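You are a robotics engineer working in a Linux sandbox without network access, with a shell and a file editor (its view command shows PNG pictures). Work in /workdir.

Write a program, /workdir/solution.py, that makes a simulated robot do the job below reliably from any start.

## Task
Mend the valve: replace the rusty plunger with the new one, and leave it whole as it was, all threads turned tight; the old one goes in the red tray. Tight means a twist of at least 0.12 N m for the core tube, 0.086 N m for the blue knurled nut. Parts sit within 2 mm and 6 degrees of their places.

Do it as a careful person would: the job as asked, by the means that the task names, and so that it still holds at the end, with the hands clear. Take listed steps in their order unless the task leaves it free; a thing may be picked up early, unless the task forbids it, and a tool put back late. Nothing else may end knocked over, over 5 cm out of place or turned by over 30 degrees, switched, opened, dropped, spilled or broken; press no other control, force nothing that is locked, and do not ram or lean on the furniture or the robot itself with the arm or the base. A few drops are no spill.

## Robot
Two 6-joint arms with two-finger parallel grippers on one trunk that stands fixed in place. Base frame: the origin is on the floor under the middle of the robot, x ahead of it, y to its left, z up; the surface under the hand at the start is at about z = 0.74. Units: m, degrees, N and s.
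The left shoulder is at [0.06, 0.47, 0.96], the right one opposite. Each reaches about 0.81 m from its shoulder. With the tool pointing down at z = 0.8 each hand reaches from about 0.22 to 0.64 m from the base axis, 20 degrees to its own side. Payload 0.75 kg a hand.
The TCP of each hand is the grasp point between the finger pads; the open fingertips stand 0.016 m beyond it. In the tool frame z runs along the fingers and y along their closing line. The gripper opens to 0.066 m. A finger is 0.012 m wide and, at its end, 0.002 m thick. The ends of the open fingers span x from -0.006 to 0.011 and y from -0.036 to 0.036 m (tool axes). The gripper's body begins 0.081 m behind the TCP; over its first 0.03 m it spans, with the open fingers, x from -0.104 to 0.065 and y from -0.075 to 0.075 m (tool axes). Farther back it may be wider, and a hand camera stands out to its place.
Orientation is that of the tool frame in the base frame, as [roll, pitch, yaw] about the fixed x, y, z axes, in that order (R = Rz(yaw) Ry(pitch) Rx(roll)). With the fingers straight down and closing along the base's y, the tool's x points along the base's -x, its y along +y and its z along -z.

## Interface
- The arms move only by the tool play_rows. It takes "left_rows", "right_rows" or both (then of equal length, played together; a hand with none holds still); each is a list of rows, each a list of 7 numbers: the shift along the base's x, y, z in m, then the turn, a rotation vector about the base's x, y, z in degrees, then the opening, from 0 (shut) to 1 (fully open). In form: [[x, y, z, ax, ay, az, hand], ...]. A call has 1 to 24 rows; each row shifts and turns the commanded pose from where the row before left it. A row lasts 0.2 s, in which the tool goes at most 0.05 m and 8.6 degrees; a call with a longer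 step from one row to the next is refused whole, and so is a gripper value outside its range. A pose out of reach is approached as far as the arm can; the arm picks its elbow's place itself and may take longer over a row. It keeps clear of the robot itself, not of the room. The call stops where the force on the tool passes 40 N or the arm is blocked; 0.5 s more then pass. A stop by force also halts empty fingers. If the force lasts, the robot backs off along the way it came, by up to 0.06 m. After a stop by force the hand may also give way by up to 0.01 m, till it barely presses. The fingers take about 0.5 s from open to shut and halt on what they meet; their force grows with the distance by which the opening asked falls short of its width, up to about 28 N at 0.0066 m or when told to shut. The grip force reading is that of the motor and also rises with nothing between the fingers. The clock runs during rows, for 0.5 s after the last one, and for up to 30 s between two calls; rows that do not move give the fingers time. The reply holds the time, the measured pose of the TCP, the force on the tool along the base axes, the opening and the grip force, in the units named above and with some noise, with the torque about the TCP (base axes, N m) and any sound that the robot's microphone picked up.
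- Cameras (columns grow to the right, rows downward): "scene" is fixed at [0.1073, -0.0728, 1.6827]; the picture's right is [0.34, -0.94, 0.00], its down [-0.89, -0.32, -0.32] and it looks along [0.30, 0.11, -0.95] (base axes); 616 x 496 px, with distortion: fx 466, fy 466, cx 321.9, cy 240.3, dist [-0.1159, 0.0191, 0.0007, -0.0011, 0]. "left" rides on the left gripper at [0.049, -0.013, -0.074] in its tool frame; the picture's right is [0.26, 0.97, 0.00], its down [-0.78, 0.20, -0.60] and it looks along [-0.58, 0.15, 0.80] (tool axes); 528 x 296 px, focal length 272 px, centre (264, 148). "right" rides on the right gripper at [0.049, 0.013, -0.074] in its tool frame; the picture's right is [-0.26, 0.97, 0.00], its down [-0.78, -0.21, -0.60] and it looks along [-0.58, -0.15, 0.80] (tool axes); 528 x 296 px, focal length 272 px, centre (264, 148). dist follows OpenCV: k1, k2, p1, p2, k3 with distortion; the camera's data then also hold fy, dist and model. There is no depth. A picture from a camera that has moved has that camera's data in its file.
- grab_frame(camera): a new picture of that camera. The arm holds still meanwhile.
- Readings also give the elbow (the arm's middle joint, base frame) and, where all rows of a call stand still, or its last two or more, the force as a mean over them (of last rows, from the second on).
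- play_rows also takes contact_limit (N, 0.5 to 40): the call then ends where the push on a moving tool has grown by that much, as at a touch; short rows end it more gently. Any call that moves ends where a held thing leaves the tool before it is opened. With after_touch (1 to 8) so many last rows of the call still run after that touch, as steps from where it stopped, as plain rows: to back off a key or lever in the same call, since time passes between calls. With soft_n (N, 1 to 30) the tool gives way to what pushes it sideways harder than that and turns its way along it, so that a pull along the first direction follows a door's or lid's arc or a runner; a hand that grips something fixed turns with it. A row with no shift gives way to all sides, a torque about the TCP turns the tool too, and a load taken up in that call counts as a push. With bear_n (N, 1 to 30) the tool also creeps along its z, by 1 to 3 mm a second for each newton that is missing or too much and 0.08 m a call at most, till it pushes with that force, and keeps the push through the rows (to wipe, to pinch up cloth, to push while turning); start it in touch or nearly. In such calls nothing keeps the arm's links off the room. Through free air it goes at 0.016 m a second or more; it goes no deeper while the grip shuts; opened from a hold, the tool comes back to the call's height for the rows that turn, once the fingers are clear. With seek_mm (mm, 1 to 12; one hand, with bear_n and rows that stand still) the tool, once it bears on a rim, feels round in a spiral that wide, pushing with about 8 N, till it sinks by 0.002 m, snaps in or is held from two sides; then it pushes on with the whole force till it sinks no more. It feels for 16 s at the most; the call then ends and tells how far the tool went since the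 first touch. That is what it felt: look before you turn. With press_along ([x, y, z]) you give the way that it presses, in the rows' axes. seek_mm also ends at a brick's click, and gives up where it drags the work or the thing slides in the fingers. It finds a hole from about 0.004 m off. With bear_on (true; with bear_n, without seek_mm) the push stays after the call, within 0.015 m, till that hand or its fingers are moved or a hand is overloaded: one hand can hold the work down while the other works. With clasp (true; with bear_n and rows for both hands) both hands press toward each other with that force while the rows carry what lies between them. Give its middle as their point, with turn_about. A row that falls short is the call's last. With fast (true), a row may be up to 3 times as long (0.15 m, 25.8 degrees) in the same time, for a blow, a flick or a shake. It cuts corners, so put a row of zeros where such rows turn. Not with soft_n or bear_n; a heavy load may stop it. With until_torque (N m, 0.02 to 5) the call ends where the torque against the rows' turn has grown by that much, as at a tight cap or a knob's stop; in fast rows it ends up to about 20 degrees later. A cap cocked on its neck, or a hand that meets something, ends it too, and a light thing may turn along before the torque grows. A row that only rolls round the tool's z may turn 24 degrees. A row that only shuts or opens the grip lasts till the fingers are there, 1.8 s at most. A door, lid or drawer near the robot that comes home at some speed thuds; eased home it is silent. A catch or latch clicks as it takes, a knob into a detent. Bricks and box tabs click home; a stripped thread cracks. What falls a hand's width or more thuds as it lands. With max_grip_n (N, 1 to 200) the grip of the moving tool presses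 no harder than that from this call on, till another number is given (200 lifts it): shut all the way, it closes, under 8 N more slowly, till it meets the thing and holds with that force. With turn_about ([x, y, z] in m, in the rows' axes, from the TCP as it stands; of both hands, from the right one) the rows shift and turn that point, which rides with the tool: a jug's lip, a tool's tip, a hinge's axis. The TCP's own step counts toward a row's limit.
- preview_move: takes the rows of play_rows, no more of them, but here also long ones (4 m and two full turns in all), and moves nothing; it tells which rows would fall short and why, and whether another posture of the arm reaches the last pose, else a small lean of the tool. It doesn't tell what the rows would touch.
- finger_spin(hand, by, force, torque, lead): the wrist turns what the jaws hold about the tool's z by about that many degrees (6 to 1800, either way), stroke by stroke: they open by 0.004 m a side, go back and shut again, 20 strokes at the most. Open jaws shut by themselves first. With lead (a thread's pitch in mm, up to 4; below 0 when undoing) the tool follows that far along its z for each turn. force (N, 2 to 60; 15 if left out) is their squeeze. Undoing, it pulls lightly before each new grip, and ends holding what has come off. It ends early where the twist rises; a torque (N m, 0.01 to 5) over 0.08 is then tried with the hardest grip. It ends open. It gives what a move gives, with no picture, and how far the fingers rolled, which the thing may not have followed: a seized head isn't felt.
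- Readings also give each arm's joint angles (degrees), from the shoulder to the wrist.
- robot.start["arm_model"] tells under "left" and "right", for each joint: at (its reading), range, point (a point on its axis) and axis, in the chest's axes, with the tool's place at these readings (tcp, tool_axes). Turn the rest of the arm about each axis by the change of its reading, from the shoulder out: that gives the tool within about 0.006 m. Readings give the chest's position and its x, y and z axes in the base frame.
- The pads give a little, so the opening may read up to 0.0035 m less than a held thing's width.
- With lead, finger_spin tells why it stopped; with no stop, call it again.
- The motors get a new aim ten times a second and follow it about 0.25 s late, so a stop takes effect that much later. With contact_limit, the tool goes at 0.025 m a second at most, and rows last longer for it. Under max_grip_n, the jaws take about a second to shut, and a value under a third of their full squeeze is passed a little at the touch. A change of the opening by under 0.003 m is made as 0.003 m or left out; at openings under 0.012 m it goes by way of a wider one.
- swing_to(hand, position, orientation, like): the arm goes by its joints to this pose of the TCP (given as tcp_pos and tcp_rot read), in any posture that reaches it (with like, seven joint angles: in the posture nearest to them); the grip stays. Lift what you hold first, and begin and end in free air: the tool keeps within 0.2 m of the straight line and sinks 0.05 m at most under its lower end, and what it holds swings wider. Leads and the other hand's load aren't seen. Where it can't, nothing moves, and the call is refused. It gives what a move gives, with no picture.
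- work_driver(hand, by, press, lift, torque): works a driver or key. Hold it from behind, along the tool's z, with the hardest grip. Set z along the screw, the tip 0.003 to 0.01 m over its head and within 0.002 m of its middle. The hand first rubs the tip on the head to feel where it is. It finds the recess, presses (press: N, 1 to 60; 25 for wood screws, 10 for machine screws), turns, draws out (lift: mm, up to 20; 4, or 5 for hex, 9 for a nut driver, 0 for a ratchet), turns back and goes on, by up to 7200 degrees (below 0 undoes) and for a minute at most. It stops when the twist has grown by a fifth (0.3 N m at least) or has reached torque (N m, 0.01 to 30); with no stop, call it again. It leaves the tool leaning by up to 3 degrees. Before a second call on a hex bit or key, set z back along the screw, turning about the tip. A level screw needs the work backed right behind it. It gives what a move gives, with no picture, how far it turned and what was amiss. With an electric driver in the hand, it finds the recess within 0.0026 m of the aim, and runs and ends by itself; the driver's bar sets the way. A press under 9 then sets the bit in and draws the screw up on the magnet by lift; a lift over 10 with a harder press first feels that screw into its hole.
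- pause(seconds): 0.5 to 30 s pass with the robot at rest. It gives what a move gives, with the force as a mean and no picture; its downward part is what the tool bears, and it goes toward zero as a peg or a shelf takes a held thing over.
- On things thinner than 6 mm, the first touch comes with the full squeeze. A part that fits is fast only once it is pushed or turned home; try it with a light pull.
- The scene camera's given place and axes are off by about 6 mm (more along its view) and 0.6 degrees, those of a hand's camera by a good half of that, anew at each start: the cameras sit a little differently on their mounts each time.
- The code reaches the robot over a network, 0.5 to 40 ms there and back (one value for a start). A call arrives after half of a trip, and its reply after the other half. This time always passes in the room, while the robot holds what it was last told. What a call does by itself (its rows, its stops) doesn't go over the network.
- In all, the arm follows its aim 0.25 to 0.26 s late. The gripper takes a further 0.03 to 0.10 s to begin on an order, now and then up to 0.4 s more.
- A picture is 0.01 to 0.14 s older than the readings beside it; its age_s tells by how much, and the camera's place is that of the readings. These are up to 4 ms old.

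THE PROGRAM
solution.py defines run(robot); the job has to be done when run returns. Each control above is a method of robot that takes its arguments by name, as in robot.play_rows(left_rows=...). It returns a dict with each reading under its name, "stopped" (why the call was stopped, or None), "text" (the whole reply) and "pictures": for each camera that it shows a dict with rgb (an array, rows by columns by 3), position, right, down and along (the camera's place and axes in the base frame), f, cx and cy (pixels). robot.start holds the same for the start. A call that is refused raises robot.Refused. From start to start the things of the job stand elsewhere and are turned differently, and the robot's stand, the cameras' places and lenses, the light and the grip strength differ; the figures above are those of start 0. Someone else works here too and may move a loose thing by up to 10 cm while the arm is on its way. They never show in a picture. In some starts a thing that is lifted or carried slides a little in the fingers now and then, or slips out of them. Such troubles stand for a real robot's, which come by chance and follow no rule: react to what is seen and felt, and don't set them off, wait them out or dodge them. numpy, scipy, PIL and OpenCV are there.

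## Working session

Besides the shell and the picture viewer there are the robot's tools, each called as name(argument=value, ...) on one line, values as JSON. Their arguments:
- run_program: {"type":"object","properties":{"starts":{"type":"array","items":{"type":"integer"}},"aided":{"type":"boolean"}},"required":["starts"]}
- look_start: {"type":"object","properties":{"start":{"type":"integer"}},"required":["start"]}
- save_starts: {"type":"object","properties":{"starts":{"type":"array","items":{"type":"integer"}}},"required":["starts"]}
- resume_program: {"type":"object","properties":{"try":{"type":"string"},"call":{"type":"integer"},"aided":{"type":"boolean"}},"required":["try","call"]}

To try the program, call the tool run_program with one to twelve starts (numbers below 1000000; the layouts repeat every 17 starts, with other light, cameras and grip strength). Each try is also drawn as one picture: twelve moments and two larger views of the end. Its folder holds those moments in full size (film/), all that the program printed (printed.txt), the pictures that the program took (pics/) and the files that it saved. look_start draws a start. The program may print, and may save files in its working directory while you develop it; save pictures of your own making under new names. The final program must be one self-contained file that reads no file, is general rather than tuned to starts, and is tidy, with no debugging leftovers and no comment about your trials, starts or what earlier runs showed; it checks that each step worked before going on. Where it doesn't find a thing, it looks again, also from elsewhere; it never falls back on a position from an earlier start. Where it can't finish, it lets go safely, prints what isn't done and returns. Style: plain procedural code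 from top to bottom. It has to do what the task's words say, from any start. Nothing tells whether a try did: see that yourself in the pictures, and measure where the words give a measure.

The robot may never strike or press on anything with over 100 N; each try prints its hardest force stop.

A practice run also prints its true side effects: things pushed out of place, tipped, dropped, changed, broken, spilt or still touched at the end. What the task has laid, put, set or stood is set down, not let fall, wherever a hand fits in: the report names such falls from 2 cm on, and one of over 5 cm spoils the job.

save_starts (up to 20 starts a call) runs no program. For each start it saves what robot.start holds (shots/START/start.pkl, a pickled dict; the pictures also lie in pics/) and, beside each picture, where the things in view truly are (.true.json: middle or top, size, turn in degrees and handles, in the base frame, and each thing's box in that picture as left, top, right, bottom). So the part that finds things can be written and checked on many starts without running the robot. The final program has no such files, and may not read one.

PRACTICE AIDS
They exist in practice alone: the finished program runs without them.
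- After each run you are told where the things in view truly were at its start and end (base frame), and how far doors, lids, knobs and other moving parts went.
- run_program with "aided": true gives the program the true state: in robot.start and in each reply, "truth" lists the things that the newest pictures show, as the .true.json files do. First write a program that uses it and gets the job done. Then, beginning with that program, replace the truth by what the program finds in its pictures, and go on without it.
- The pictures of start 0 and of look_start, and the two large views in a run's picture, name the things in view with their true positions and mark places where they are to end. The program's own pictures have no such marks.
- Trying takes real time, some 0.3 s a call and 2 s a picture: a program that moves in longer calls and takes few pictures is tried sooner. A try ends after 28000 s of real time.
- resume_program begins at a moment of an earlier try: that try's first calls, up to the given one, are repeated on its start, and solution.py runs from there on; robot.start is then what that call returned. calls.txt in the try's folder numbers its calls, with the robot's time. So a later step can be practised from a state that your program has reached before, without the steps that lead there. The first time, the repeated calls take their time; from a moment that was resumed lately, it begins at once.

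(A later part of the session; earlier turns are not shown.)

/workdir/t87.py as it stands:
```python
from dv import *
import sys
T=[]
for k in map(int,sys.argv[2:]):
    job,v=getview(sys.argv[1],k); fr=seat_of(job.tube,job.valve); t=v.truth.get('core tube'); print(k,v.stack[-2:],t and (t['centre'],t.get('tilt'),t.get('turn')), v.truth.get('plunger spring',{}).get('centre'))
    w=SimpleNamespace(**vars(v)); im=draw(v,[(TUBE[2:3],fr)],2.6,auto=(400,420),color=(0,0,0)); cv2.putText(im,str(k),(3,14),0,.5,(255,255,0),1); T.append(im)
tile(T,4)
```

```bash
cd /workdir; python t87.py 061_start158 33 34 35 36 37 38 40 41; sed -n '440,450p;660,696p' runs/061_start158/dev.txt | sed 's/^ *//; s/stops so far.*//' | cut -c1-120; echo; sed -n '/> unscrew core tube call 328/,/> park/p' runs/060_start160/dev.txt | sed 's/^ *//' | grep -A3 -e "shut_on" | cut -c1-130
```

```text
33 ['unscrew', 'grip_thread'] ([0.368, 0.163, 0.833], 0, None) None
34 ['strip', 'in_valve'] ([0.366, 0.178, 0.849], 24, None) None
35 ['strip', 'in_valve'] ([0.366, 0.178, 0.849], 24, None) None
36 ['strip', 'in_valve'] ([0.368, 0.163, 0.834], 0, None) None
37 ['unscrew', 'grip_thread'] ([0.368, 0.163, 0.834], 0, None) None
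38 ['unscrew', 'grip_thread'] ([0.368, 0.163, 0.834], 0, None) None
40 ['unscrew', 'grip_thread'] ([0.368, 0.163, 0.834], 0, None) None
41 ['unscrew', 'grip_thread'] ([0.368, 0.163, 0.834], 0, None) None
.  498.9 [356.9 160.7 859.6] tilt [-0.1  0.5] q6 160 F [-0.1, 1.1, -4.3] Tz -0.08 op 0.0354 28.7  
.  500.0 [356.9 159.9 862.4] tilt [-0.2  0.3] q6 159 F [0.2, 0.3, -4.2] Tz -0.07 op 0.0354 29.5  
.  501.1 [357.4 159.7 866.4] tilt [-0.1  0.3] q6 160 F [-0.3, 0.6, -4.4] Tz -0.08 op 0.0354 28.4  
.  502.3 [357.2 160.  869. ] tilt [0.1 0.3] q6 160 F [-0.2, -1.4, -4.5] Tz -0.06 op 0.0354 29.5  
.  503.4 [356.3 160.7 871.6] tilt [-0.2  0.5] q6 160 F [-0.9, 0.2, -5.3] Tz -0.1 op 0.0354 28.6  
> park  call 328
.  505.9 [356.7 160.2 881. ] tilt [-0.2  0.3] q6 160 F [0.4, -0.3, -2.9] Tz -0.08 op 0.0 22.0 stopped in row 2 (left han
! is_clear stopped in row 2 (left hand): the held thing left the tool; the commanded pose is now the measured one
! park stopped in row 2 (left hand): the held thing left the tool; the commanded pose is now the measured one
! strip stopped in row 2 (left hand): the held thing left the tool; the commanded pose is now the measured one
##### Setback: stopped in row 2 (left hand): the held thing left the tool; the commanded pose is now the measured one ca
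.  701.3 [355.7 160.5 822.5] tilt [0.4 0.7] q6 -160 F [-0.9, 0.3, 1.2] Tz 0.03 op 0.0541 0.0  
< lower -0.002029
.  702.3 [355.6 160.6 822.4] tilt [0.4 0.7] q6 -160 F [-0.4, -0.7, 1.8] Tz 0.02 op 0.0541 0.1  
look 41 call 474
= valve 0.59 n278 [ 0.4 -0.2 -0.1 -0.1 -0.1 -0.1]
= match fit 0.65 m0.00 n302 <[356.7 160.3 799.4] z[  1   0 100] y-179>
.  703.7 [352.7 159.8 822. ] tilt [-0.8  0.2] q6 -164 F [-1.8, 0.4, 0.1] Tz 0.05 op 0.0541 0.2  
.  704.7 [356.8 159.9 823.6] tilt [-0.2  0.2] q6 -164 F [-0.7, -1.0, -1.6] Tz 0.06 op 0.0541 0.1  
= settle <[356.8 160.2 824.5] z[   0    0 -100] y-29> -> True
.  705.8 [357.5 160.  823.7] tilt [-0.1  0.1] q6 -165 F [-0.9, 0.1, -0.1] Tz 0.05 op 0.0354 28.6  
.  706.7 [357.5 160.  823.7] tilt [-0.1  0.1] q6 -165 F [-1.1, 0.6, 0.3] Tz 0.06 op 0.0354 29.2  
= shut_on core tube 0.036 -> True
< grip_thread <[356.8 160.2 799.5] z[  0   0 100] y-179>
.  711.1 [357.5 159.6 827.7] tilt [0.5 0. ] q6 160 F [-2.9, 3.1, -2.3] Tz -0.11 op 0.0354 28.8  
.  712.2 [357.  160.3 825.8] tilt [0.7 0.1] q6 160 F [2.8, -2.4, -0.9] Tz -0.03 op 0.0354 28.9  
.  713.6 [356.1 160.8 825.8] tilt [0.5 0.4] q6 160 F [2.3, -1.8, -2.7] Tz -0.06 op 0.0354 29.2  
.  714.7 [356.1 161.  826.3] tilt [0.6 0.6] q6 160 F [2.3, -2.1, -5.3] Tz -0.07 op 0.0354 29.7  
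.  715.9 [356.2 160.8 828.2] tilt [0.7 0.5] q6 160 F [1.8, -2.0, -4.1] Tz -0.08 op 0.0354 28.5  
.  717.0 [356.3 160.9 830.4] tilt [0.8 0.6] q6 160 F [1.6, -2.2, -4.8] Tz -0.07 op 0.0354 28.8  
.  718.1 [356.4 160.5 832.7] tilt [0.8 0.4] q6 160 F [2.5, -1.9, -4.1] Tz -0.06 op 0.0354 29.4  
= comes_off  -> True
> draw_up <[357.5 159.6 827.7] z[   1    0 -100] y-66> 0.045 call 485
.  719.2 [356.3 160.5 835. ] tilt [0.9 0.3] q6 160 F [-0.5, 0.8, -4.4] Tz -0.06 op 0.0354 29.0  
.  720.4 [356.5 159.9 838.4] tilt [1.1 0.1] q6 160 F [-0.1, 1.0, -3.5] Tz -0.02 op 0.0354 29.7  
.  721.5 [357.7 159.2 842. ] tilt [1.2 0. ] q6 161 F [-0.6, 0.3, -5.1] Tz -0.09 op 0.0354 28.8  
.  722.7 [357.3 160.4 844.4] tilt [1.2 0.3] q6 161 F [0.1, 0.1, -3.9] Tz -0.05 op 0.0354 29.2  
.  723.8 [357.7 160.  847.6] tilt [1.2 0.2] q6 161 F [0.1, 1.3, -4.9] Tz -0.05 op 0.0354 29.5  
.  725.0 [357.6 160.  850.3] tilt [1.3 0.1] q6 161 F [1.4, -0.6, -3.9] Tz -0.06 op 0.0354 28.9  
.  726.1 [357.3 159.5 853.4] tilt [ 1.2 -0. ] q6 160 F [0.2, -0.2, -4.6] Tz -0.04 op 0.0354 29.1  
.  727.2 [357.3 159.  856.2] tilt [ 1.1 -0.1] q6 160 F [0.8, -0.4, -3.8] Tz -0.04 op 0.0354 29.1  
.  728.4 [357.3 159.2 859.9] tilt [1.1 0. ] q6 160 F [1.9, -2.4, -3.5] Tz -0.03 op 0.0354 28.8  
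.  729.5 [356.8 160.2 862.1] tilt [1.  0.2] q6 161 F [0.5, -1.2, -3.5] Tz -0.03 op 0.0354 29.3  
.  730.6 [357.1 160.4 865.4] tilt [1.1 0.2] q6 160 F [-0.5, 1.4, -3.6] Tz -0.04 op 0.0354 28.8  
.  731.8 [357.  159.9 868. ] tilt [ 1.2 -0. ] q6 160 F [0.5, 0.4, -4.5] Tz -0.07 op 0.0354 29.5  
.  732.9 [357.5 159.9 871.6] tilt [ 1.2 -0.1] q6 161 F [-0.2, 0.1, -2.9] Tz -0.08 op 0.0354 29.0  
.  734.1 [357.2 159.7 874. ] tilt [ 1.3 -0.1] q6 161 F [-0.3, 0.0, -4.3] Tz -0.03 op 0.0354 28.8  
> park  call 499

= shut_on core tube 0.036 -> True
< grip_thread <[369.8  54.3 799. ] z[  0   0 100] y-117>
.  545.5 [389.4  70.5 827. ] tilt [1. 1.] q6 -87 F [-0.5, 4.7, 0.4] Tz 0.03 op 0.0 23.0 stopped in row 5 (left hand): the held thi
! unscrew stopped in row 5 (left hand): the held thing left the tool; the commanded pose is now the measured one
--
= shut_on core tube 0.036 -> True
< grip_thread <[369.9  54.2 799.1] z[  0   0 100] y-112>
.  582.1 [348.   32.3 826.9] tilt [ 0.9 -1.2] q6 -47 F [-0.2, 0.2, 0.1] Tz -0.02 op 0.0 25.8 stopped in row 6 (left hand): the hel
! unscrew stopped in row 6 (left hand): the held thing left the tool; the commanded pose is now the measured one
--
= shut_on core tube 0.036 -> True
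< grip_thread <[369.8  54.3 799. ] z[  0   0 100] y-92>
.  619.8 [369.1  54.3 827.5] tilt [ 0.3 -0.4] q6 160 F [0.0, -1.4, -1.2] Tz -0.03 op 0.0354 33.6  
.  620.9 [368.5  54.7 827.4] tilt [ 0.2 -0.2] q6 159 F [2.5, -3.7, -1.3] Tz -0.06 op 0.0354 33.0  
```

View /workdir/v/a.png

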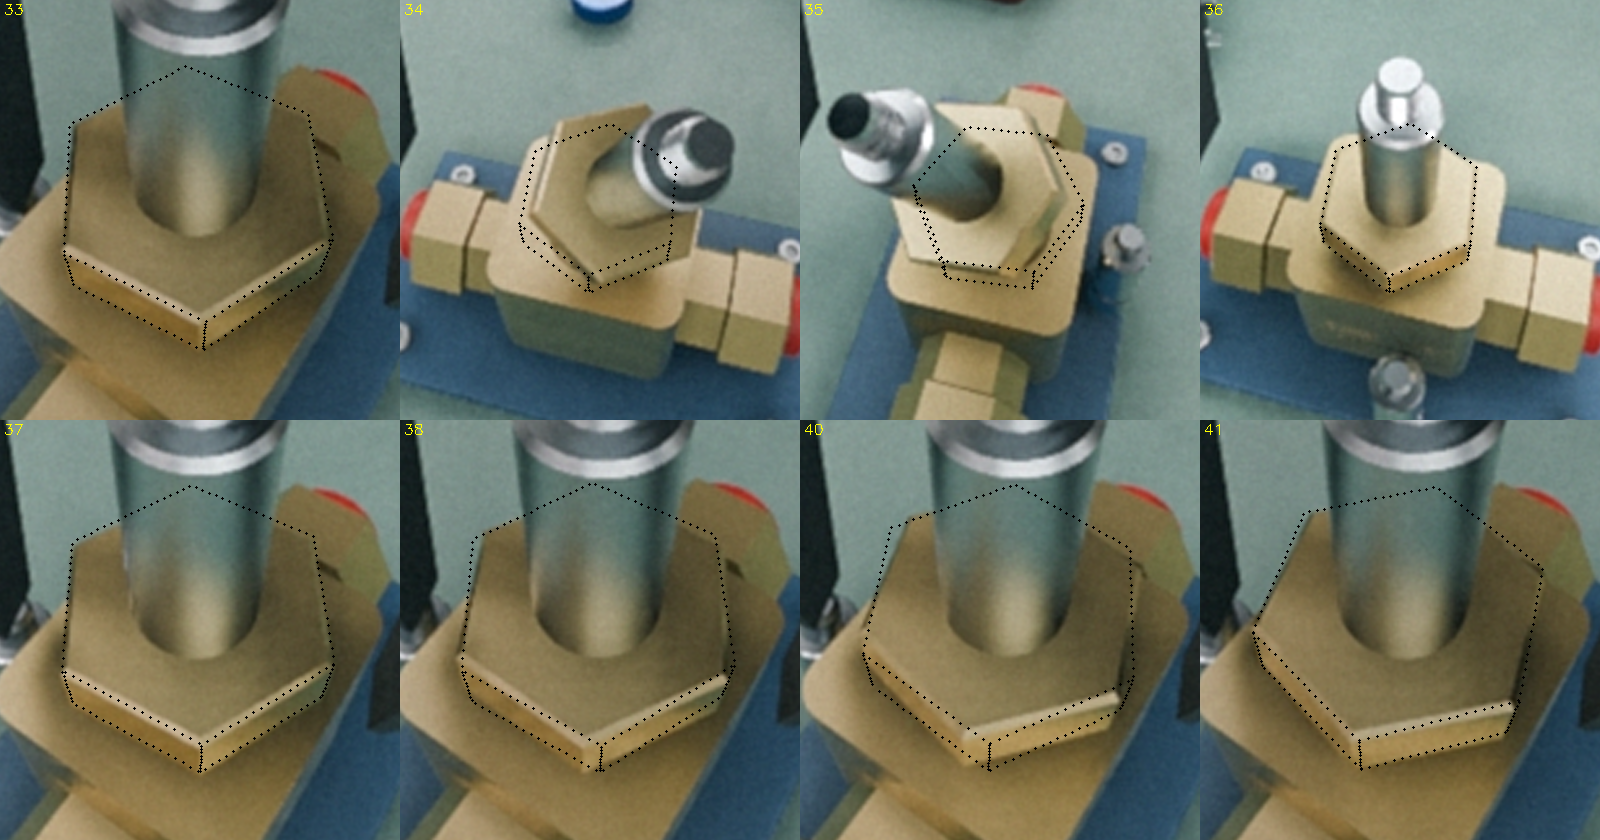

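```bash
cd /workdir && ls && wc -l src/*.py && cat src/70_threads.py
```

```text
an1.py
an2.py
an3.py
b1.py
b2.py
b3.py
ba0.pkl
ba0.py
build.py
cal.pkl
cases.pkl
dev.py
devlog.py
drops.py
dv.py
e.py
fing.py
lg.sh
mkcases.py
mkres.py
mont.py
pics
runs
sb.sh
shots
solution.py
src
src_036
src_037
src_046
src_049
src_053
src_055
src_061
start0
sub.py
t1.py
t10.py
t11.py
t12.py
t13.py
t14.py
t15.py
t16.py
t17.py
t18.py
t19.py
t2.pkl
t2.py
t20.py
t21.py
t22.py
t23.py
t24.py
t25.py
t26.py
t27.py
t28.py
t29.py
t3.py
t30.py
t31.py
t32.py
t33.py
t34.py
t35.py
t36.py
t37.py
t38.py
t39.py
t4.py
t40.py
t41.py
t42.py
t43.py
t44.py
t45.py
t46.py
t47.py
t48.py
t49.py
t5.py
t50.py
t51.py
t52.py
t53.py
t54.py
t55.py
t56.py
t57.py
t58.py
t59.py
t6.py
t60.py
t61.py
t62.py
t63.py
t64.py
t65.py
t66.py
t67.py
t68.py
t69.py
t7.py
t70.py
t71.py
t72.py
t73.py
t74.py
t75.py
t76.py
t77.pkl
t77.py
t78.py
t79.py
t8.py
t80.pkl
t80.py
t81.py
t82.py
t83.pkl
t83.py
t84.py
t85.py
t86.py
t87.py
t9.py
tw.py
v
x1.py
x2.py
x3.py
x4.py
x5.py
x6.py
x7.py
x8.py
x9.py
xc.py
  159 src/10_geometry.py
   63 src/15_models.py
  196 src/20_vision.py
  346 src/30_arm.py
  281 src/40_bench.py
  322 src/50_finding.py
  360 src/60_handling.py
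  118 src/70_threads.py
  149 src/80_job.py
 1994 total
# ---------------------------------------------------------------- threads

PITCH = 1.5 * MM


def turn_part(job, part, angle):
    """Turn a threaded part, out with a positive angle, while the hand follows the thread."""
    rise = PITCH * angle / (2 * np.pi)
    part.thread.out += rise
    roll(job.arm, angle, rise)


def grip_thread(job, part, wrist):
    """Shut the jaws on a threaded part in the valve with the wrist wound to one end. Gives the part's pose."""
    arm, thread = job.arm, part.thread

    def grip_at(frame, yaw):
        return in_reach(arm, pointing(frame[:3, 3] + Z * (thread.tip + 16 * MM), yaw), reach=FULL_REACH)

    frame = seat_of(part, job.valve)
    tool = grip_at(frame, outward(job, frame[:3, 3]) + wrist)
    if np.linalg.norm(tool[:3, 3] - arm.tool[:3, 3]) > 5 * MM:
        travel(job, aloft(job, tool))
        set_jaws(arm, jaws_for(thread.width))
        if lower(arm, tool) > 5 * MM:
            lose(part, frame)
            raise Setback(f"the fingers met something on their way down to the {part.name}")
    elif stretch(arm, tool) > REACH - 0.02:  # a stretched arm sways as its wrist rolls
        move(arm, shifted(tool, Z * 8 * MM))
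    roll(arm, wrist - arm.joints[5])
    view = look(arm)
    valve, yaw = valve_in(job, view), heading(-arm.tool[:3, 0])
    if part.period:
        match_seated(job, part, view, valve)
        way = np.sign(wrist)
        yaw -= way * ((way * (yaw - heading(seat_of(part, valve)[:3, 1])) + 4 * DEG) % part.period - 4 * DEG)
    frame = seat_of(part, valve)
    settle(arm, grip_at(frame, yaw), within=0.7 * MM, tries=24)
    if not shut_on(job, part, thread.width):
        if arm.opening < thread.width - 6 * MM:
            lose(part, frame)
        raise Setback(f"the fingers didn't get a proper grip on the {part.name}")
    return frame


def comes_off(arm):
    """Pull, a little harder with each step, till what the hand holds rises with it or holds it back. Gives which."""
    nudge(arm, arm.joints + SAG)
    start, went = arm.tool, np.zeros(6)
    for _ in range(10):
        went = creep(arm, start, PAD, 2.5 * MM, went)
        risen = arm.tool[2, 3] - start[2, 3]
        if risen > 6 * MM or force(arm)[2] < -10:
            break
    return risen > 2.5 * MM and force(arm)[2] >= -10


def unscrew(job, part):
    """Undo a threaded part stroke by stroke, and lift it off."""
    arm, thread = job.arm, part.thread
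    for _ in range(int(thread.length / PITCH * 2) + 4):
        frame = grip_thread(job, part, -WOUND)
        hold = inverse(arm.tool) @ frame
        turn_part(job, part, WOUND - arm.joints[5])
        start = arm.tool
        if thread.out > thread.length - PITCH and comes_off(arm):
            return lift(job, part, hold, start)
        let_go(arm, jaws_for(thread.width))
    raise Setback(f"the {part.name} doesn't come off")


def stroke_in(job, part, nearly_tight):
    """Screw in for one stroke, by small steps near the seat. Gives the turn after which it met its twist, or None."""
    arm, thread = job.arm, part.thread
    first, centre, twists = arm.joints[5], arm.tool[:2, 3], [0, 0]
    while arm.joints[5] > 2 * DEG - WOUND and np.linalg.norm(arm.tool[:2, 3] - centre) < 5 * MM:
        far = thread.out > 1.3 * MM
        step = 2 * DEG if twists[-1] > 0.07 or nearly_tight else 55 * DEG if far else 7 * DEG
        turn_part(job, part, -min(step, arm.joints[5] + WOUND))
        reading = arm.reply[arm.hand + "_torque"][2]
        twists.append(reading - np.median(thread.idle))
        if far:
            thread.idle.append(reading)
        if min(twists[-2:]) > thread.twist or twists[-1] > thread.twist + 0.15:
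            return first - arm.joints[5]
    return None


def tighten(job, part):
    """Screw a part in till a fresh grip meets the twist as soon as the pads have settled on it."""
    went = None
    for _ in range(int(part.thread.length / PITCH * 2) + 6):
        grip_thread(job, part, WOUND)
        went = stroke_in(job, part, went is not None)
        let_go(job.arm, jaws_for(part.thread.width))
        if went is not None and went < 32 * DEG:
            part.thread.out = 0.0
            return
    unscrew(job, part)
    raise Setback(f"the {part.name} doesn't come tight")


def slacken(job, part):
    grip_thread(job, part, -WOUND)
    turn_part(job, part, np.pi)
    let_go(job.arm, jaws_for(part.thread.width))


def start_thread(job, part):
    """Turn a part that has just been set on its thread, and try whether the thread has caught."""
    arm = job.arm
    part.thread.out, hold = part.thread.length, job.hold
    turn_part(job, part, -WOUND - arm.joints[5])
    start = arm.tool
    if comes_off(arm):
        lift(job, part, hold, start)
        raise Setback(f"the thread of the {part.name} didn't catch")
    let_go(arm, jaws_for(part.thread.width))
```

```bash
cd /workdir && cat src/80_job.py
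```

```text
# ---------------------------------------------------------------- the job

def clear_away_right_arm(job):
    move(new_arm(job.arm.robot, "right"), pointing([0.3, -0.33, TABLE + 0.32], 0))


def strip(job):
    """Take off the nut, the coil, the core tube and the spring, and set them aside."""
    for part in (job.nut, job.coil, job.tube, job.spring):
        locate(job, part)
        if part.seated:
            if part.thread:
                unscrew(job, part)
            else:
                confirm(job, part)
                fetch(job, part, all_round(free_spots(job)[0]), SLIGHT_LEANS)
            park(job)


def way_to_tray(job):
    """The cost of taking the rusty plunger to the tray, the hold, and how far along the tray it is to stand.

    That is in the middle, unless the arm can hardly get there.
    """
    options = [(*plain_hold(job, job.old, [place(job.tray.pose, X * along)]), along) for along in (0, 0.022, -0.022)]
    return options[0] if options[0][0] < 6 else min(options, key=lambda option: option[0])


def discard(job):
    """Set the rusty plunger down in the tray. One that has fallen in is set down afresh, if the hand can get at it."""
    part, tray = job.old, job.tray

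    def in_tray():
        return not part.seated and within(tray.pose, middle(part, part.pose), [47, 35])

    def goal():
        return placings(job, [place(tray.pose, X * along)], for_good=True)[0]

    locate(job, tray)
    locate(job, part)
    cost, hold, along = way_to_tray(job)
    for bearable in (6, 12, 12):  # once it has been shifted, some of the cost must be due to the tray's place
        if cost > bearable and not part.seated and not in_tray():
            shift(job, part)
            cost, hold, along = way_to_tray(job)
    if cost < 6 or not in_tray():
        take(job, part, hold)
        sighted(job, tray, hover(job, goal()), 15)
        put_down(job, goal())
    if not in_tray():
        raise Setback("the rusty plunger isn't in the tray")


def refit(job, part):
    """Put a part into the valve, tighten it if it has a thread, and see that it sits right."""
    if part.fitted:
        return
    locate(job, part)
    if not part.seated:
        entries = [shifted(seat, Z * part.entry) for seat in seats_for(job, part)]
        fetch(job, part, entries, [0] if part.thread else SLIGHT_LEANS, WOUND if part.thread else 0)
        insert(job)
        if part.thread:
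            start_thread(job, part)
        else:
            release(job)
    if part.thread:
        tighten(job, part)
    confirm(job, part)
    part.fitted = True


def true_up_coil(job):
    """See that the coil faces the way it did at first, and turn it back where it doesn't."""
    coil, nut = job.coil, job.nut
    for _ in range(4):
        confirm(job, coil)
        if abs(coil.spin) < (4.5 if nut.seated else 2.0) * DEG:
            return
        if nut.seated:
            nut.fitted = False
            slacken(job, nut)
        square_coil(job)
        if nut.seated:
            refit(job, nut)
    raise Setback("the coil doesn't stay square to the valve")


def rebuild(job):
    """Put in the new plunger, the spring, the core tube, the coil and the nut."""
    locate(job, job.tube)
    if not job.tube.seated:  # after a setback, the spring is looked at again before it is covered
        job.spring.fitted = False
    for part in (job.new, job.spring, job.tube, job.coil):
        refit(job, part)
    true_up_coil(job)
    refit(job, job.nut)
    true_up_coil(job)


def free_hand(job):
    """Leave the hand empty and up in the clear, with what it held set down."""
    arm, part = job.arm, job.held
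    if part is not None:
        set_jaws(arm, 0)
        job.mishaps += 1
        if abs(arm.opening - job.width) < 4 * MM and job.mishaps < 4:
            move(arm, aloft(job, arm.tool), speed=8 * MM)
            return park(job)
        if arm.opening > 6 * MM:  # it hangs in some unknown way, so it is set down by touch
            lower(arm, shifted(arm.tool, Z * (table(job) + 0.025 - arm.tool[2, 3])))
        lose(part, arm.tool @ job.hold)
        job.held = None
    if arm.grip == 0:
        let_go(arm, jaws_for(arm.opening))
    if job.valve is not None:
        move(arm, aloft(job, arm.tool), speed=0.015)


def persevere(job, step, tries):
    """Do a step, taking it up again after each setback. Gives whether it was done."""
    for again in range(tries):
        try:
            if again:
                free_hand(job)
            step(job)
            return True
        except (Setback, job.arm.robot.Refused) as setback:
            print("Setback:", setback)
    return False


def withdraw(job):
    free_hand(job)
    move(job.arm, in_reach(job.arm, above(job, job.arm.tool, TABLE + 0.24)))
    move(job.arm, pointing([0.3, 0.42, TABLE + 0.32], 0))


def run(robot):
    job = new_job(robot)
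    steps = [("move the right arm aside", clear_away_right_arm, 1),
             ("find the valve, the tray and the new plunger", survey, 2),
             ("take the valve apart", strip, 10),
             ("put the rusty plunger in the tray", discard, 8),
             ("rebuild the valve with the new plunger", rebuild, 16)]
    while steps and persevere(job, *steps[0][1:]):
        steps.pop(0)
    persevere(job, withdraw, 5)
    print("Not done: " + "; ".join(words for words, _, _ in steps) if steps else "The valve is mended.")
```

```bash
cd /workdir && cat src/30_arm.py
```

```text
# ---------------------------------------------------------------- the arms

JOINTS = [0, 1, 3, 4, 5, 6]
FULL_OPENING = 0.066
WRIST = 0.2  # from the TCP back to where the wrist's axes meet
REACH = 0.587  # from the shoulder to the wrist, with the elbow well bent
FULL_REACH = 0.591  # and with it as straight as it can be while the hand is still steady
STICKING = np.array([0.33, 0.62, 0.55, 0.12, 0.15, 0.25]) * DEG  # how far friction lets each joint trail its aim
SAG = np.array([0, -0.9, -0.65, 0, 0, 0]) * DEG  # and how far the arm's weight does


def new_arm(robot, hand):
    start = robot.start
    model = start["arm_model"][hand]
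    chest = pose(start["chest position"], np.array(start["chest axes"]).T)
    arm = SimpleNamespace(
        robot=robot, hand=hand, zero=np.radians(model["at"])[JOINTS], limits=np.radians(model["range"])[JOINTS],
        axes=unit(np.array(model["axis"])[JOINTS] @ chest[:3, :3].T),
        points=place(chest, np.array(model["point"])[JOINTS]),
        rest=chest @ pose(model["tcp"], Rotation.from_matrix(np.array(model["tool_axes"]).T).as_matrix()),
        errors=np.zeros(6), grip=1.0, fingers_mount=None)
    note(arm, start)
    arm.aim = arm.joints + SAG
    arm.mount = arm.given_mount = inverse(arm.read) @ camera_pose(start["pictures"][hand])
    return arm


def forward(arm, joints):
    """The tool's pose at joint angles, and its rates of shift and turn with each joint."""
    frame, axes, points = np.eye(4), [], []
    for axis, point, angle in zip(arm.axes, arm.points, joints - arm.zero):
        axes.append(frame[:3, :3] @ axis)
        points.append(place(frame, point))
        turn = cv2.Rodrigues(axis * angle)[0]
        frame = frame @ pose(point - turn @ point, turn)
    tool = frame @ arm.rest
    return tool, np.r_[np.cross(axes, tool[:3, 3] - np.array(points)).T, np.array(axes).T]


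def backward(arm, tool, joints):
    """Joint angles near the given ones that bring the tool to a pose, and by how far they miss it."""
    weight = np.array([1, 1, 1, 0.2, 0.2, 0.2])
    for _ in range(40):
        there, rates = forward(arm, joints)
        miss, rates = step_between(there, tool) * weight, rates * weight[:, None]
        if np.linalg.norm(miss) < 1e-5:
            break
        step = np.linalg.solve(rates.T @ rates + (1e-6 + 0.1 * miss @ miss) * np.eye(6), rates.T @ miss)
        joints = np.clip(joints + step, *arm.limits.T)
    return joints, np.linalg.norm(miss)


def true_tool(arm, joints, read, errors):
    return forward(arm, joints + errors)[0] @ inverse(forward(arm, joints)[0]) @ read


def note(arm, reply):
    """Take in the readings of a reply."""
    hand = arm.hand
    turn = Rotation.from_euler("xyz", reply[hand + "_tcp_rot"], degrees=True).as_matrix()
    arm.reply, arm.read = reply, pose(reply[hand + "_tcp_pos"], turn)
    arm.joints = backward(arm, arm.read, np.radians(reply[hand + "_joint angles"])[JOINTS])[0]
    arm.tool = true_tool(arm, arm.joints, arm.read, arm.errors)
    arm.opening = reply[hand + "_opening"]
    return reply


def drive(arm, aims, still=1, turn_limit=8.5 * DEG, **options):
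    """Take the motors' aim through a list of joint angles, then let the arm come to rest."""
    poses = [forward(arm, joints)[0] for joints in [arm.aim, *aims]]
    steps = []
    for step in (step_between(*pair) for pair in zip(poses, poses[1:])):
        parts = int(max(np.linalg.norm(step[:3]) / 0.045, np.linalg.norm(step[3:]) / turn_limit)) + 1
        steps += [step / parts] * parts
    steps += [np.zeros(6)] * still
    rows = [[*step[:3], *np.degrees(step[3:]), arm.grip] for step in steps]
    for first in range(0, len(rows), 24):
        reply = note(arm, arm.robot.play_rows(**{arm.hand + "_rows": rows[first:first + 24]}, **options))
        if reply["stopped"]:
            arm.aim = arm.joints
            raise Setback(reply["stopped"])
    arm.aim = [arm.aim, *aims][-1]
    return reply


def lag(arm):
    """How far each joint's aim is ahead of it, beyond what the arm's weight asks."""
    return arm.aim - SAG - arm.joints


def learn_aim(arm):
    """The robot doesn't tell the motors' aim, whose place drifts. In free air it can't lead the joints by much."""
    rates = np.linalg.inv(forward(arm, arm.aim)[1]) * np.repeat([3 * MM, 0.07 * DEG], 3)
    most = np.maximum(STICKING, 0.22 * DEG)
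    gain = rates @ rates.T @ np.linalg.inv(rates @ rates.T + np.diag(most ** 2))
    for _ in range(6):
        arm.aim = arm.aim - gain @ (lag(arm) - np.clip(lag(arm), -most, most))


def led(ahead, change):
    """The lead that gets joints over their friction when they are to move by a change."""
    way = np.sign(change)
    return ahead + way * np.clip(0.85 * STICKING - way * ahead, 0, 3 * abs(change))


def nudge(arm, aim):
    """Make a small change of aim. The robot ignores such a change unless it comes with a larger one: a twist."""
    return drive(arm, [aim + np.eye(6)[5] * 6 * DEG * np.sign(-aim[5] or 1), aim])


def stretch(arm, tool):
    """How far the wrist is from the shoulder."""
    return np.linalg.norm(place(tool, -Z * WRIST) - arm.points[1])


def in_reach(arm, tool, point=np.zeros(3), reach=REACH):
    """The pose, leaned outward about a point of the tool just so far that the wrist is within reach."""
    pivot = place(tool, point)
    axis = np.cross(level(heading(pivot - arm.points[1])), Z)
    leans = np.arange(0, 50, 0.1)[:, None] * DEG
    wrists = pivot + Rotation.from_rotvec(axis * leans).apply(place(tool, -Z * WRIST) - pivot)
    enough = np.r_[np.linalg.norm(wrists[:-1] - arm.points[1], axis=1) <= reach, True]
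    return pose(pivot, axis * leans[enough.argmax()]) @ pose(-pivot) @ tool


def posture(arm, tool):
    """The joint angles that give a true pose of the tool with the wrist bent the usual way, and how far they miss."""
    joints = arm.joints + arm.errors
    for _ in range(3):
        if joints[4] < 0:
            joints[3:5] = wrapped(joints[3] + np.pi), -joints[4]
        sideways = forward(arm, joints)[0][:3, :3].T @ tool[:3, 0]
        joints[5] = wrapped(joints[5] - heading(sideways))
        joints, miss = backward(arm, tool, joints)
    return joints, miss


def move(arm, tool, speed=0.03, still=1, free=True):
    """Go straight to a true pose of the tool, through free air or not; the speed is the way for each row."""
    joints, ahead, aims = arm.joints + arm.errors, lag(arm), []
    first, spin = joints[5], posture(arm, tool)[0][5] - joints[5]
    unspun = tool @ pose(turn=Z * spin)
    step = step_between(arm.tool, unspun)
    count = int(max(np.linalg.norm(step[:3]) / speed, (np.linalg.norm(step[3:]) + abs(spin)) / (6 * DEG))) + 1
    for share in np.arange(1, count + 1) / count:
        before, waypoint = joints, in_reach(arm, nudged(arm.tool, step * share), reach=FULL_REACH + 2 * MM)
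        joints = backward(arm, waypoint, np.r_[joints[:5], first])[0]
        joints[5] = first + spin * share
        ahead = led(ahead, joints - before)
        aims.append(joints - arm.errors + SAG + ahead)
    small = np.linalg.norm(step[:3]) < 3 * MM and count == 1
    if small:
        nudge(arm, aims[0])
    else:
        drive(arm, aims, still)
    if free:
        learn_aim(arm)


def wrist_swing(arm, tool, point, sideways=True):
    """The change of the wrist's joints, which hardly stick, that sets the tool's heading and a point of it right."""
    rates = forward(arm, arm.joints + arm.errors)[1][:, 3:]
    lever = arm.tool[:3, :3] @ point
    across = (rates[:3] + np.cross(rates[3:].T, lever).T)[:2]
    miss = np.r_[(place(tool, point) - place(arm.tool, point))[:2] * sideways, 0.2 * step_between(arm.tool, tool)[5]]
    return np.r_[0, 0, 0, np.linalg.lstsq(np.r_[across, 0.2 * rates[5:]], miss, rcond=0.05)[0]]


def settle(arm, tool, point=np.zeros(3), within=0.5 * MM, height=1.0 * MM, tries=14):
    """Move to a pose and correct until a point of the tool is at its place."""
    for _ in range(tries):
        miss = place(tool, point) - place(arm.tool, point)
        sideways, turn = np.linalg.norm(miss[:2]), np.linalg.norm(step_between(arm.tool, tool)[3:])
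        if np.linalg.norm(force(arm)) > 22:
            break
        if sideways > 4 * MM or turn > 1.5 * DEG:
            move(arm, tool)
        elif abs(miss[2]) > height:
            change = np.eye(6)[1] * miss[2] / forward(arm, arm.joints)[1][2, 1]  # the shoulder alone
            nudge(arm, arm.joints + SAG + led(lag(arm), change) + change + wrist_swing(arm, tool, point))
            learn_aim(arm)
        elif sideways > within:
            nudge(arm, arm.aim + wrist_swing(arm, tool, point))
        else:
            return True
    return False


def force(arm):
    """The force on the tool, friction included."""
    return np.array(arm.reply[arm.hand + "_contact_force"])


def creep(arm, tool, point, rise, went, steer=True):
    """Go a small step up or down, while the wrist keeps a point of the tool in line with its place at a pose.

    Takes how far the joints went in the step before, and gives how far in this one.
    """
    joints, pivot = arm.joints + arm.errors, place(arm.tool, point)
    alongside = in_reach(arm, shifted(tool, Z * (pivot - place(tool, point))), point, FULL_REACH)
    tilt = step_between(arm.tool, alongside)[3:] * [1, 1, 0]
    righting = unit(tilt) * np.clip(np.linalg.norm(tilt) - 0.8 * DEG, 0, 0.4 * DEG)
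    change = backward(arm, pose(pivot + Z * rise, righting) @ pose(-pivot) @ arm.tool, joints)[0] - joints
    ahead = np.where(went * change > 0.3 * change ** 2, lag(arm), led(lag(arm), change))  # no lead once under way
    ahead[3:] = np.clip(lag(arm)[3:], -0.4 * DEG, 0.4 * DEG)  # the wrist gives way to a bore
    nudge(arm, arm.joints + SAG + ahead + change + 0.8 * wrist_swing(arm, tool, point, steer))
    return arm.joints + arm.errors - joints


def lower(arm, tool, point=np.zeros(3), careful=0.0, guided=0.0, press=4.0):
    """Lower the tool to a pose, a point of it kept over its place, until it is there or something bears it.

    From `careful` above the pose it goes in fine steps; from `guided` above it, a bore steers it and may rub.
    Gives how far above the pose it has stopped.
    """
    free, borne, went = [], 0, np.zeros(6)
    for _ in range(70):
        *aside, gap = place(arm.tool, point) - place(tool, point)
        if gap < 0.5 * MM or borne >= 2 or free and np.linalg.norm(force(arm)) > 20:
            break
        drop = np.clip((gap - careful) / 2, 1.2 * MM, 6 * MM) if gap > guided else np.clip(gap / 4, 1.2 * MM, 3 * MM)
        if np.linalg.norm(aside) > 0.9 * MM and guided < gap < careful + 3 * MM and not borne:
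            drop *= 0.3
        went = creep(arm, tool, point, -min(gap, drop), went, gap > guided)
        if gap > careful or len(free) < 2:
            free.append(force(arm))
        bearing = force(arm)[2] - min(np.median(free[-5:], axis=0)[2], free[0][2] + 3)
        borne = borne + 1 if bearing > press * (1.6 if gap < guided else 1) else 0
    return gap


def draw_up(arm, start, point, height):
    """Raise the tool to a height over a pose, a point of it kept over its place."""
    went = np.zeros(6)
    for _ in range(int(height / MM)):
        if arm.tool[2, 3] < start[2, 3] + height:
            went = creep(arm, start, point, 3 * MM, went)


def roll(arm, angle, rise=0.0, rate=20 * DEG, **options):
    """Turn the last joint alone, anticlockwise as seen from above, while the tool rises."""
    count = int(abs(angle) / rate) + 1
    risen = backward(arm, shifted(forward(arm, arm.aim)[0], Z * rise), arm.aim)[0] - arm.aim
    return drive(arm, [arm.aim + (risen + np.eye(6)[5] * angle) * k / count for k in range(1, count + 1)],
                 turn_limit=23 * DEG, **options)


def set_jaws(arm, width, **options):
    arm.grip = float(np.clip(width / FULL_OPENING, 0, 1))
    return drive(arm, [], 2, **options)


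def let_go(arm, width):
    """Take the strain off the arm, so that it stays where it is, and open the jaws."""
    nudge(arm, arm.joints + SAG)
    set_jaws(arm, width)


def pointing(position, yaw, lean=0.0):
    """A tool pose with the camera looking along the yaw and the fingers leaning that way from straight down."""
    return pose(position, Z * yaw) @ pose(turn=Y * (np.pi - lean))


# ---------------------------------------------------------------- the hand cameras

def camera_pose(picture):
    axes = np.c_[picture["right"], picture["down"], picture["along"]]
    return pose(picture["position"], Rotation.from_matrix(axes).as_matrix())


def fingers(opening):
    return [finger(1, opening), finger(-1, opening)]


def placed(arm, view):
    """Put a view's camera where it truly was, by all that is known of the arm."""
    view.tool = true_tool(arm, view.joints, view.read, arm.errors)
    view.camera = view.tool @ arm.mount
    view.blockers = view.fingers = moved(fingers(view.opening), view.tool)
    return view


def look(arm):
    """A picture from the hand's camera."""
    picture = arm.robot.grab_frame(camera=arm.hand)["pictures"][arm.hand]
    arm.read = camera_pose(picture) @ inverse(arm.given_mount)
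    arm.joints = backward(arm, arm.read, arm.joints)[0]
    arm.tool = true_tool(arm, arm.joints, arm.read, arm.errors)
    return placed(arm, SimpleNamespace(
        image=picture["rgb"].astype(np.float32), focal=picture["f"], maps=None, colours=None, glint=None,
        centre=np.array([picture["cx"], picture["cy"]]) - 0.5, joints=arm.joints, read=arm.read, opening=arm.opening))


def eyeing(arm, point, yaw, distance):
    """A pose within reach from which the camera sees a point between the fingertips."""
    tool = pointing([0, 0, 0], yaw)
    seen = place(arm.mount, unit(np.array([0, -0.13, 1])) * distance)
    return in_reach(arm, shifted(tool, point - place(tool, seen)), seen)


def find_mount(arm, views):
    """Find how the camera sits on the hand from the outline of the open fingers, which is the same in all views.

    Their mean is dimmed, so that the faint edges between the fingers' facets count for little.
    """
    given = arm.given_mount
    local = SimpleNamespace(**{**vars(views[0]), "camera": given, "blockers": [], "maps": None,
                               "image": np.mean([view.image for view in views], axis=0) / 4})
    model, offsets = fingers(arm.opening), box_points((-6, 6), (-6, 6), (0, 0), spacing=6)
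    frames = [pose(given[:3, :3] @ (offset + Z * depth * MM)) for offset in offsets for depth in range(-20, 21, 2)]
    found = max((fit([local], model, guess, [4 * MM] * 3 + [0.3 * DEG] * 3, 3)
                 for _, guess in search(local, model, frames, 30)[:20]), key=lambda found: found.score)
    if found.score > 0.55:
        arm.mount = arm.fingers_mount = inverse(found.pose) @ given


def sighting(view, found):
    """Where a picture showed the valve, in the camera's own frame, and how surely."""
    turn = np.kron(np.eye(2), view.camera[:3, :3])
    spread = 0.3 * np.linalg.inv(found.information + np.eye(6)) + np.diag([0.15 * MM] * 3 + [0.06 * DEG] * 3) ** 2
    return SimpleNamespace(view=view, valve=inverse(view.camera) @ found.pose,
                           weight=np.linalg.inv(np.linalg.cholesky(turn.T @ spread @ turn)))


def calibrate(arm, sightings, valve):
    """Work out the errors of the joints and of the camera's mount from sightings of the valve. Gives its pose."""
    prior = np.r_[[1 * DEG] * 3, [2.5 * DEG] * 3, [0.3 * MM] * 3, [0.25 * DEG] * 3, 0.05, 0.05, 2 * MM, 0.2]

    def unpack(values):
        errors, mount, (x, y, z, yaw) = np.split(values * prior, [6, 12])
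        there = pose([valve[0, 3] + x, valve[1, 3] + y, TABLE + z], Z * (heading(valve[:3, 0]) + yaw))
        return errors, nudged(pose(), mount) @ arm.fingers_mount, there

    def misses(values):
        errors, mount, there = unpack(values)
        rows = []
        for seen in sightings:
            camera = true_tool(arm, seen.view.joints, seen.view.read, errors) @ mount
            rows.append(seen.weight @ step_between(seen.valve, inverse(camera) @ there))
        rows = np.concatenate(rows)
        return np.r_[values, rows / (1 + rows ** 2 / 16) ** 0.25]

    first = np.r_[arm.errors / prior[:6], np.zeros(10)]
    arm.errors, arm.mount, valve = unpack(least_squares(misses, first, xtol=1e-3, ftol=1e-4).x)
    note(arm, arm.reply)
    return valve
```

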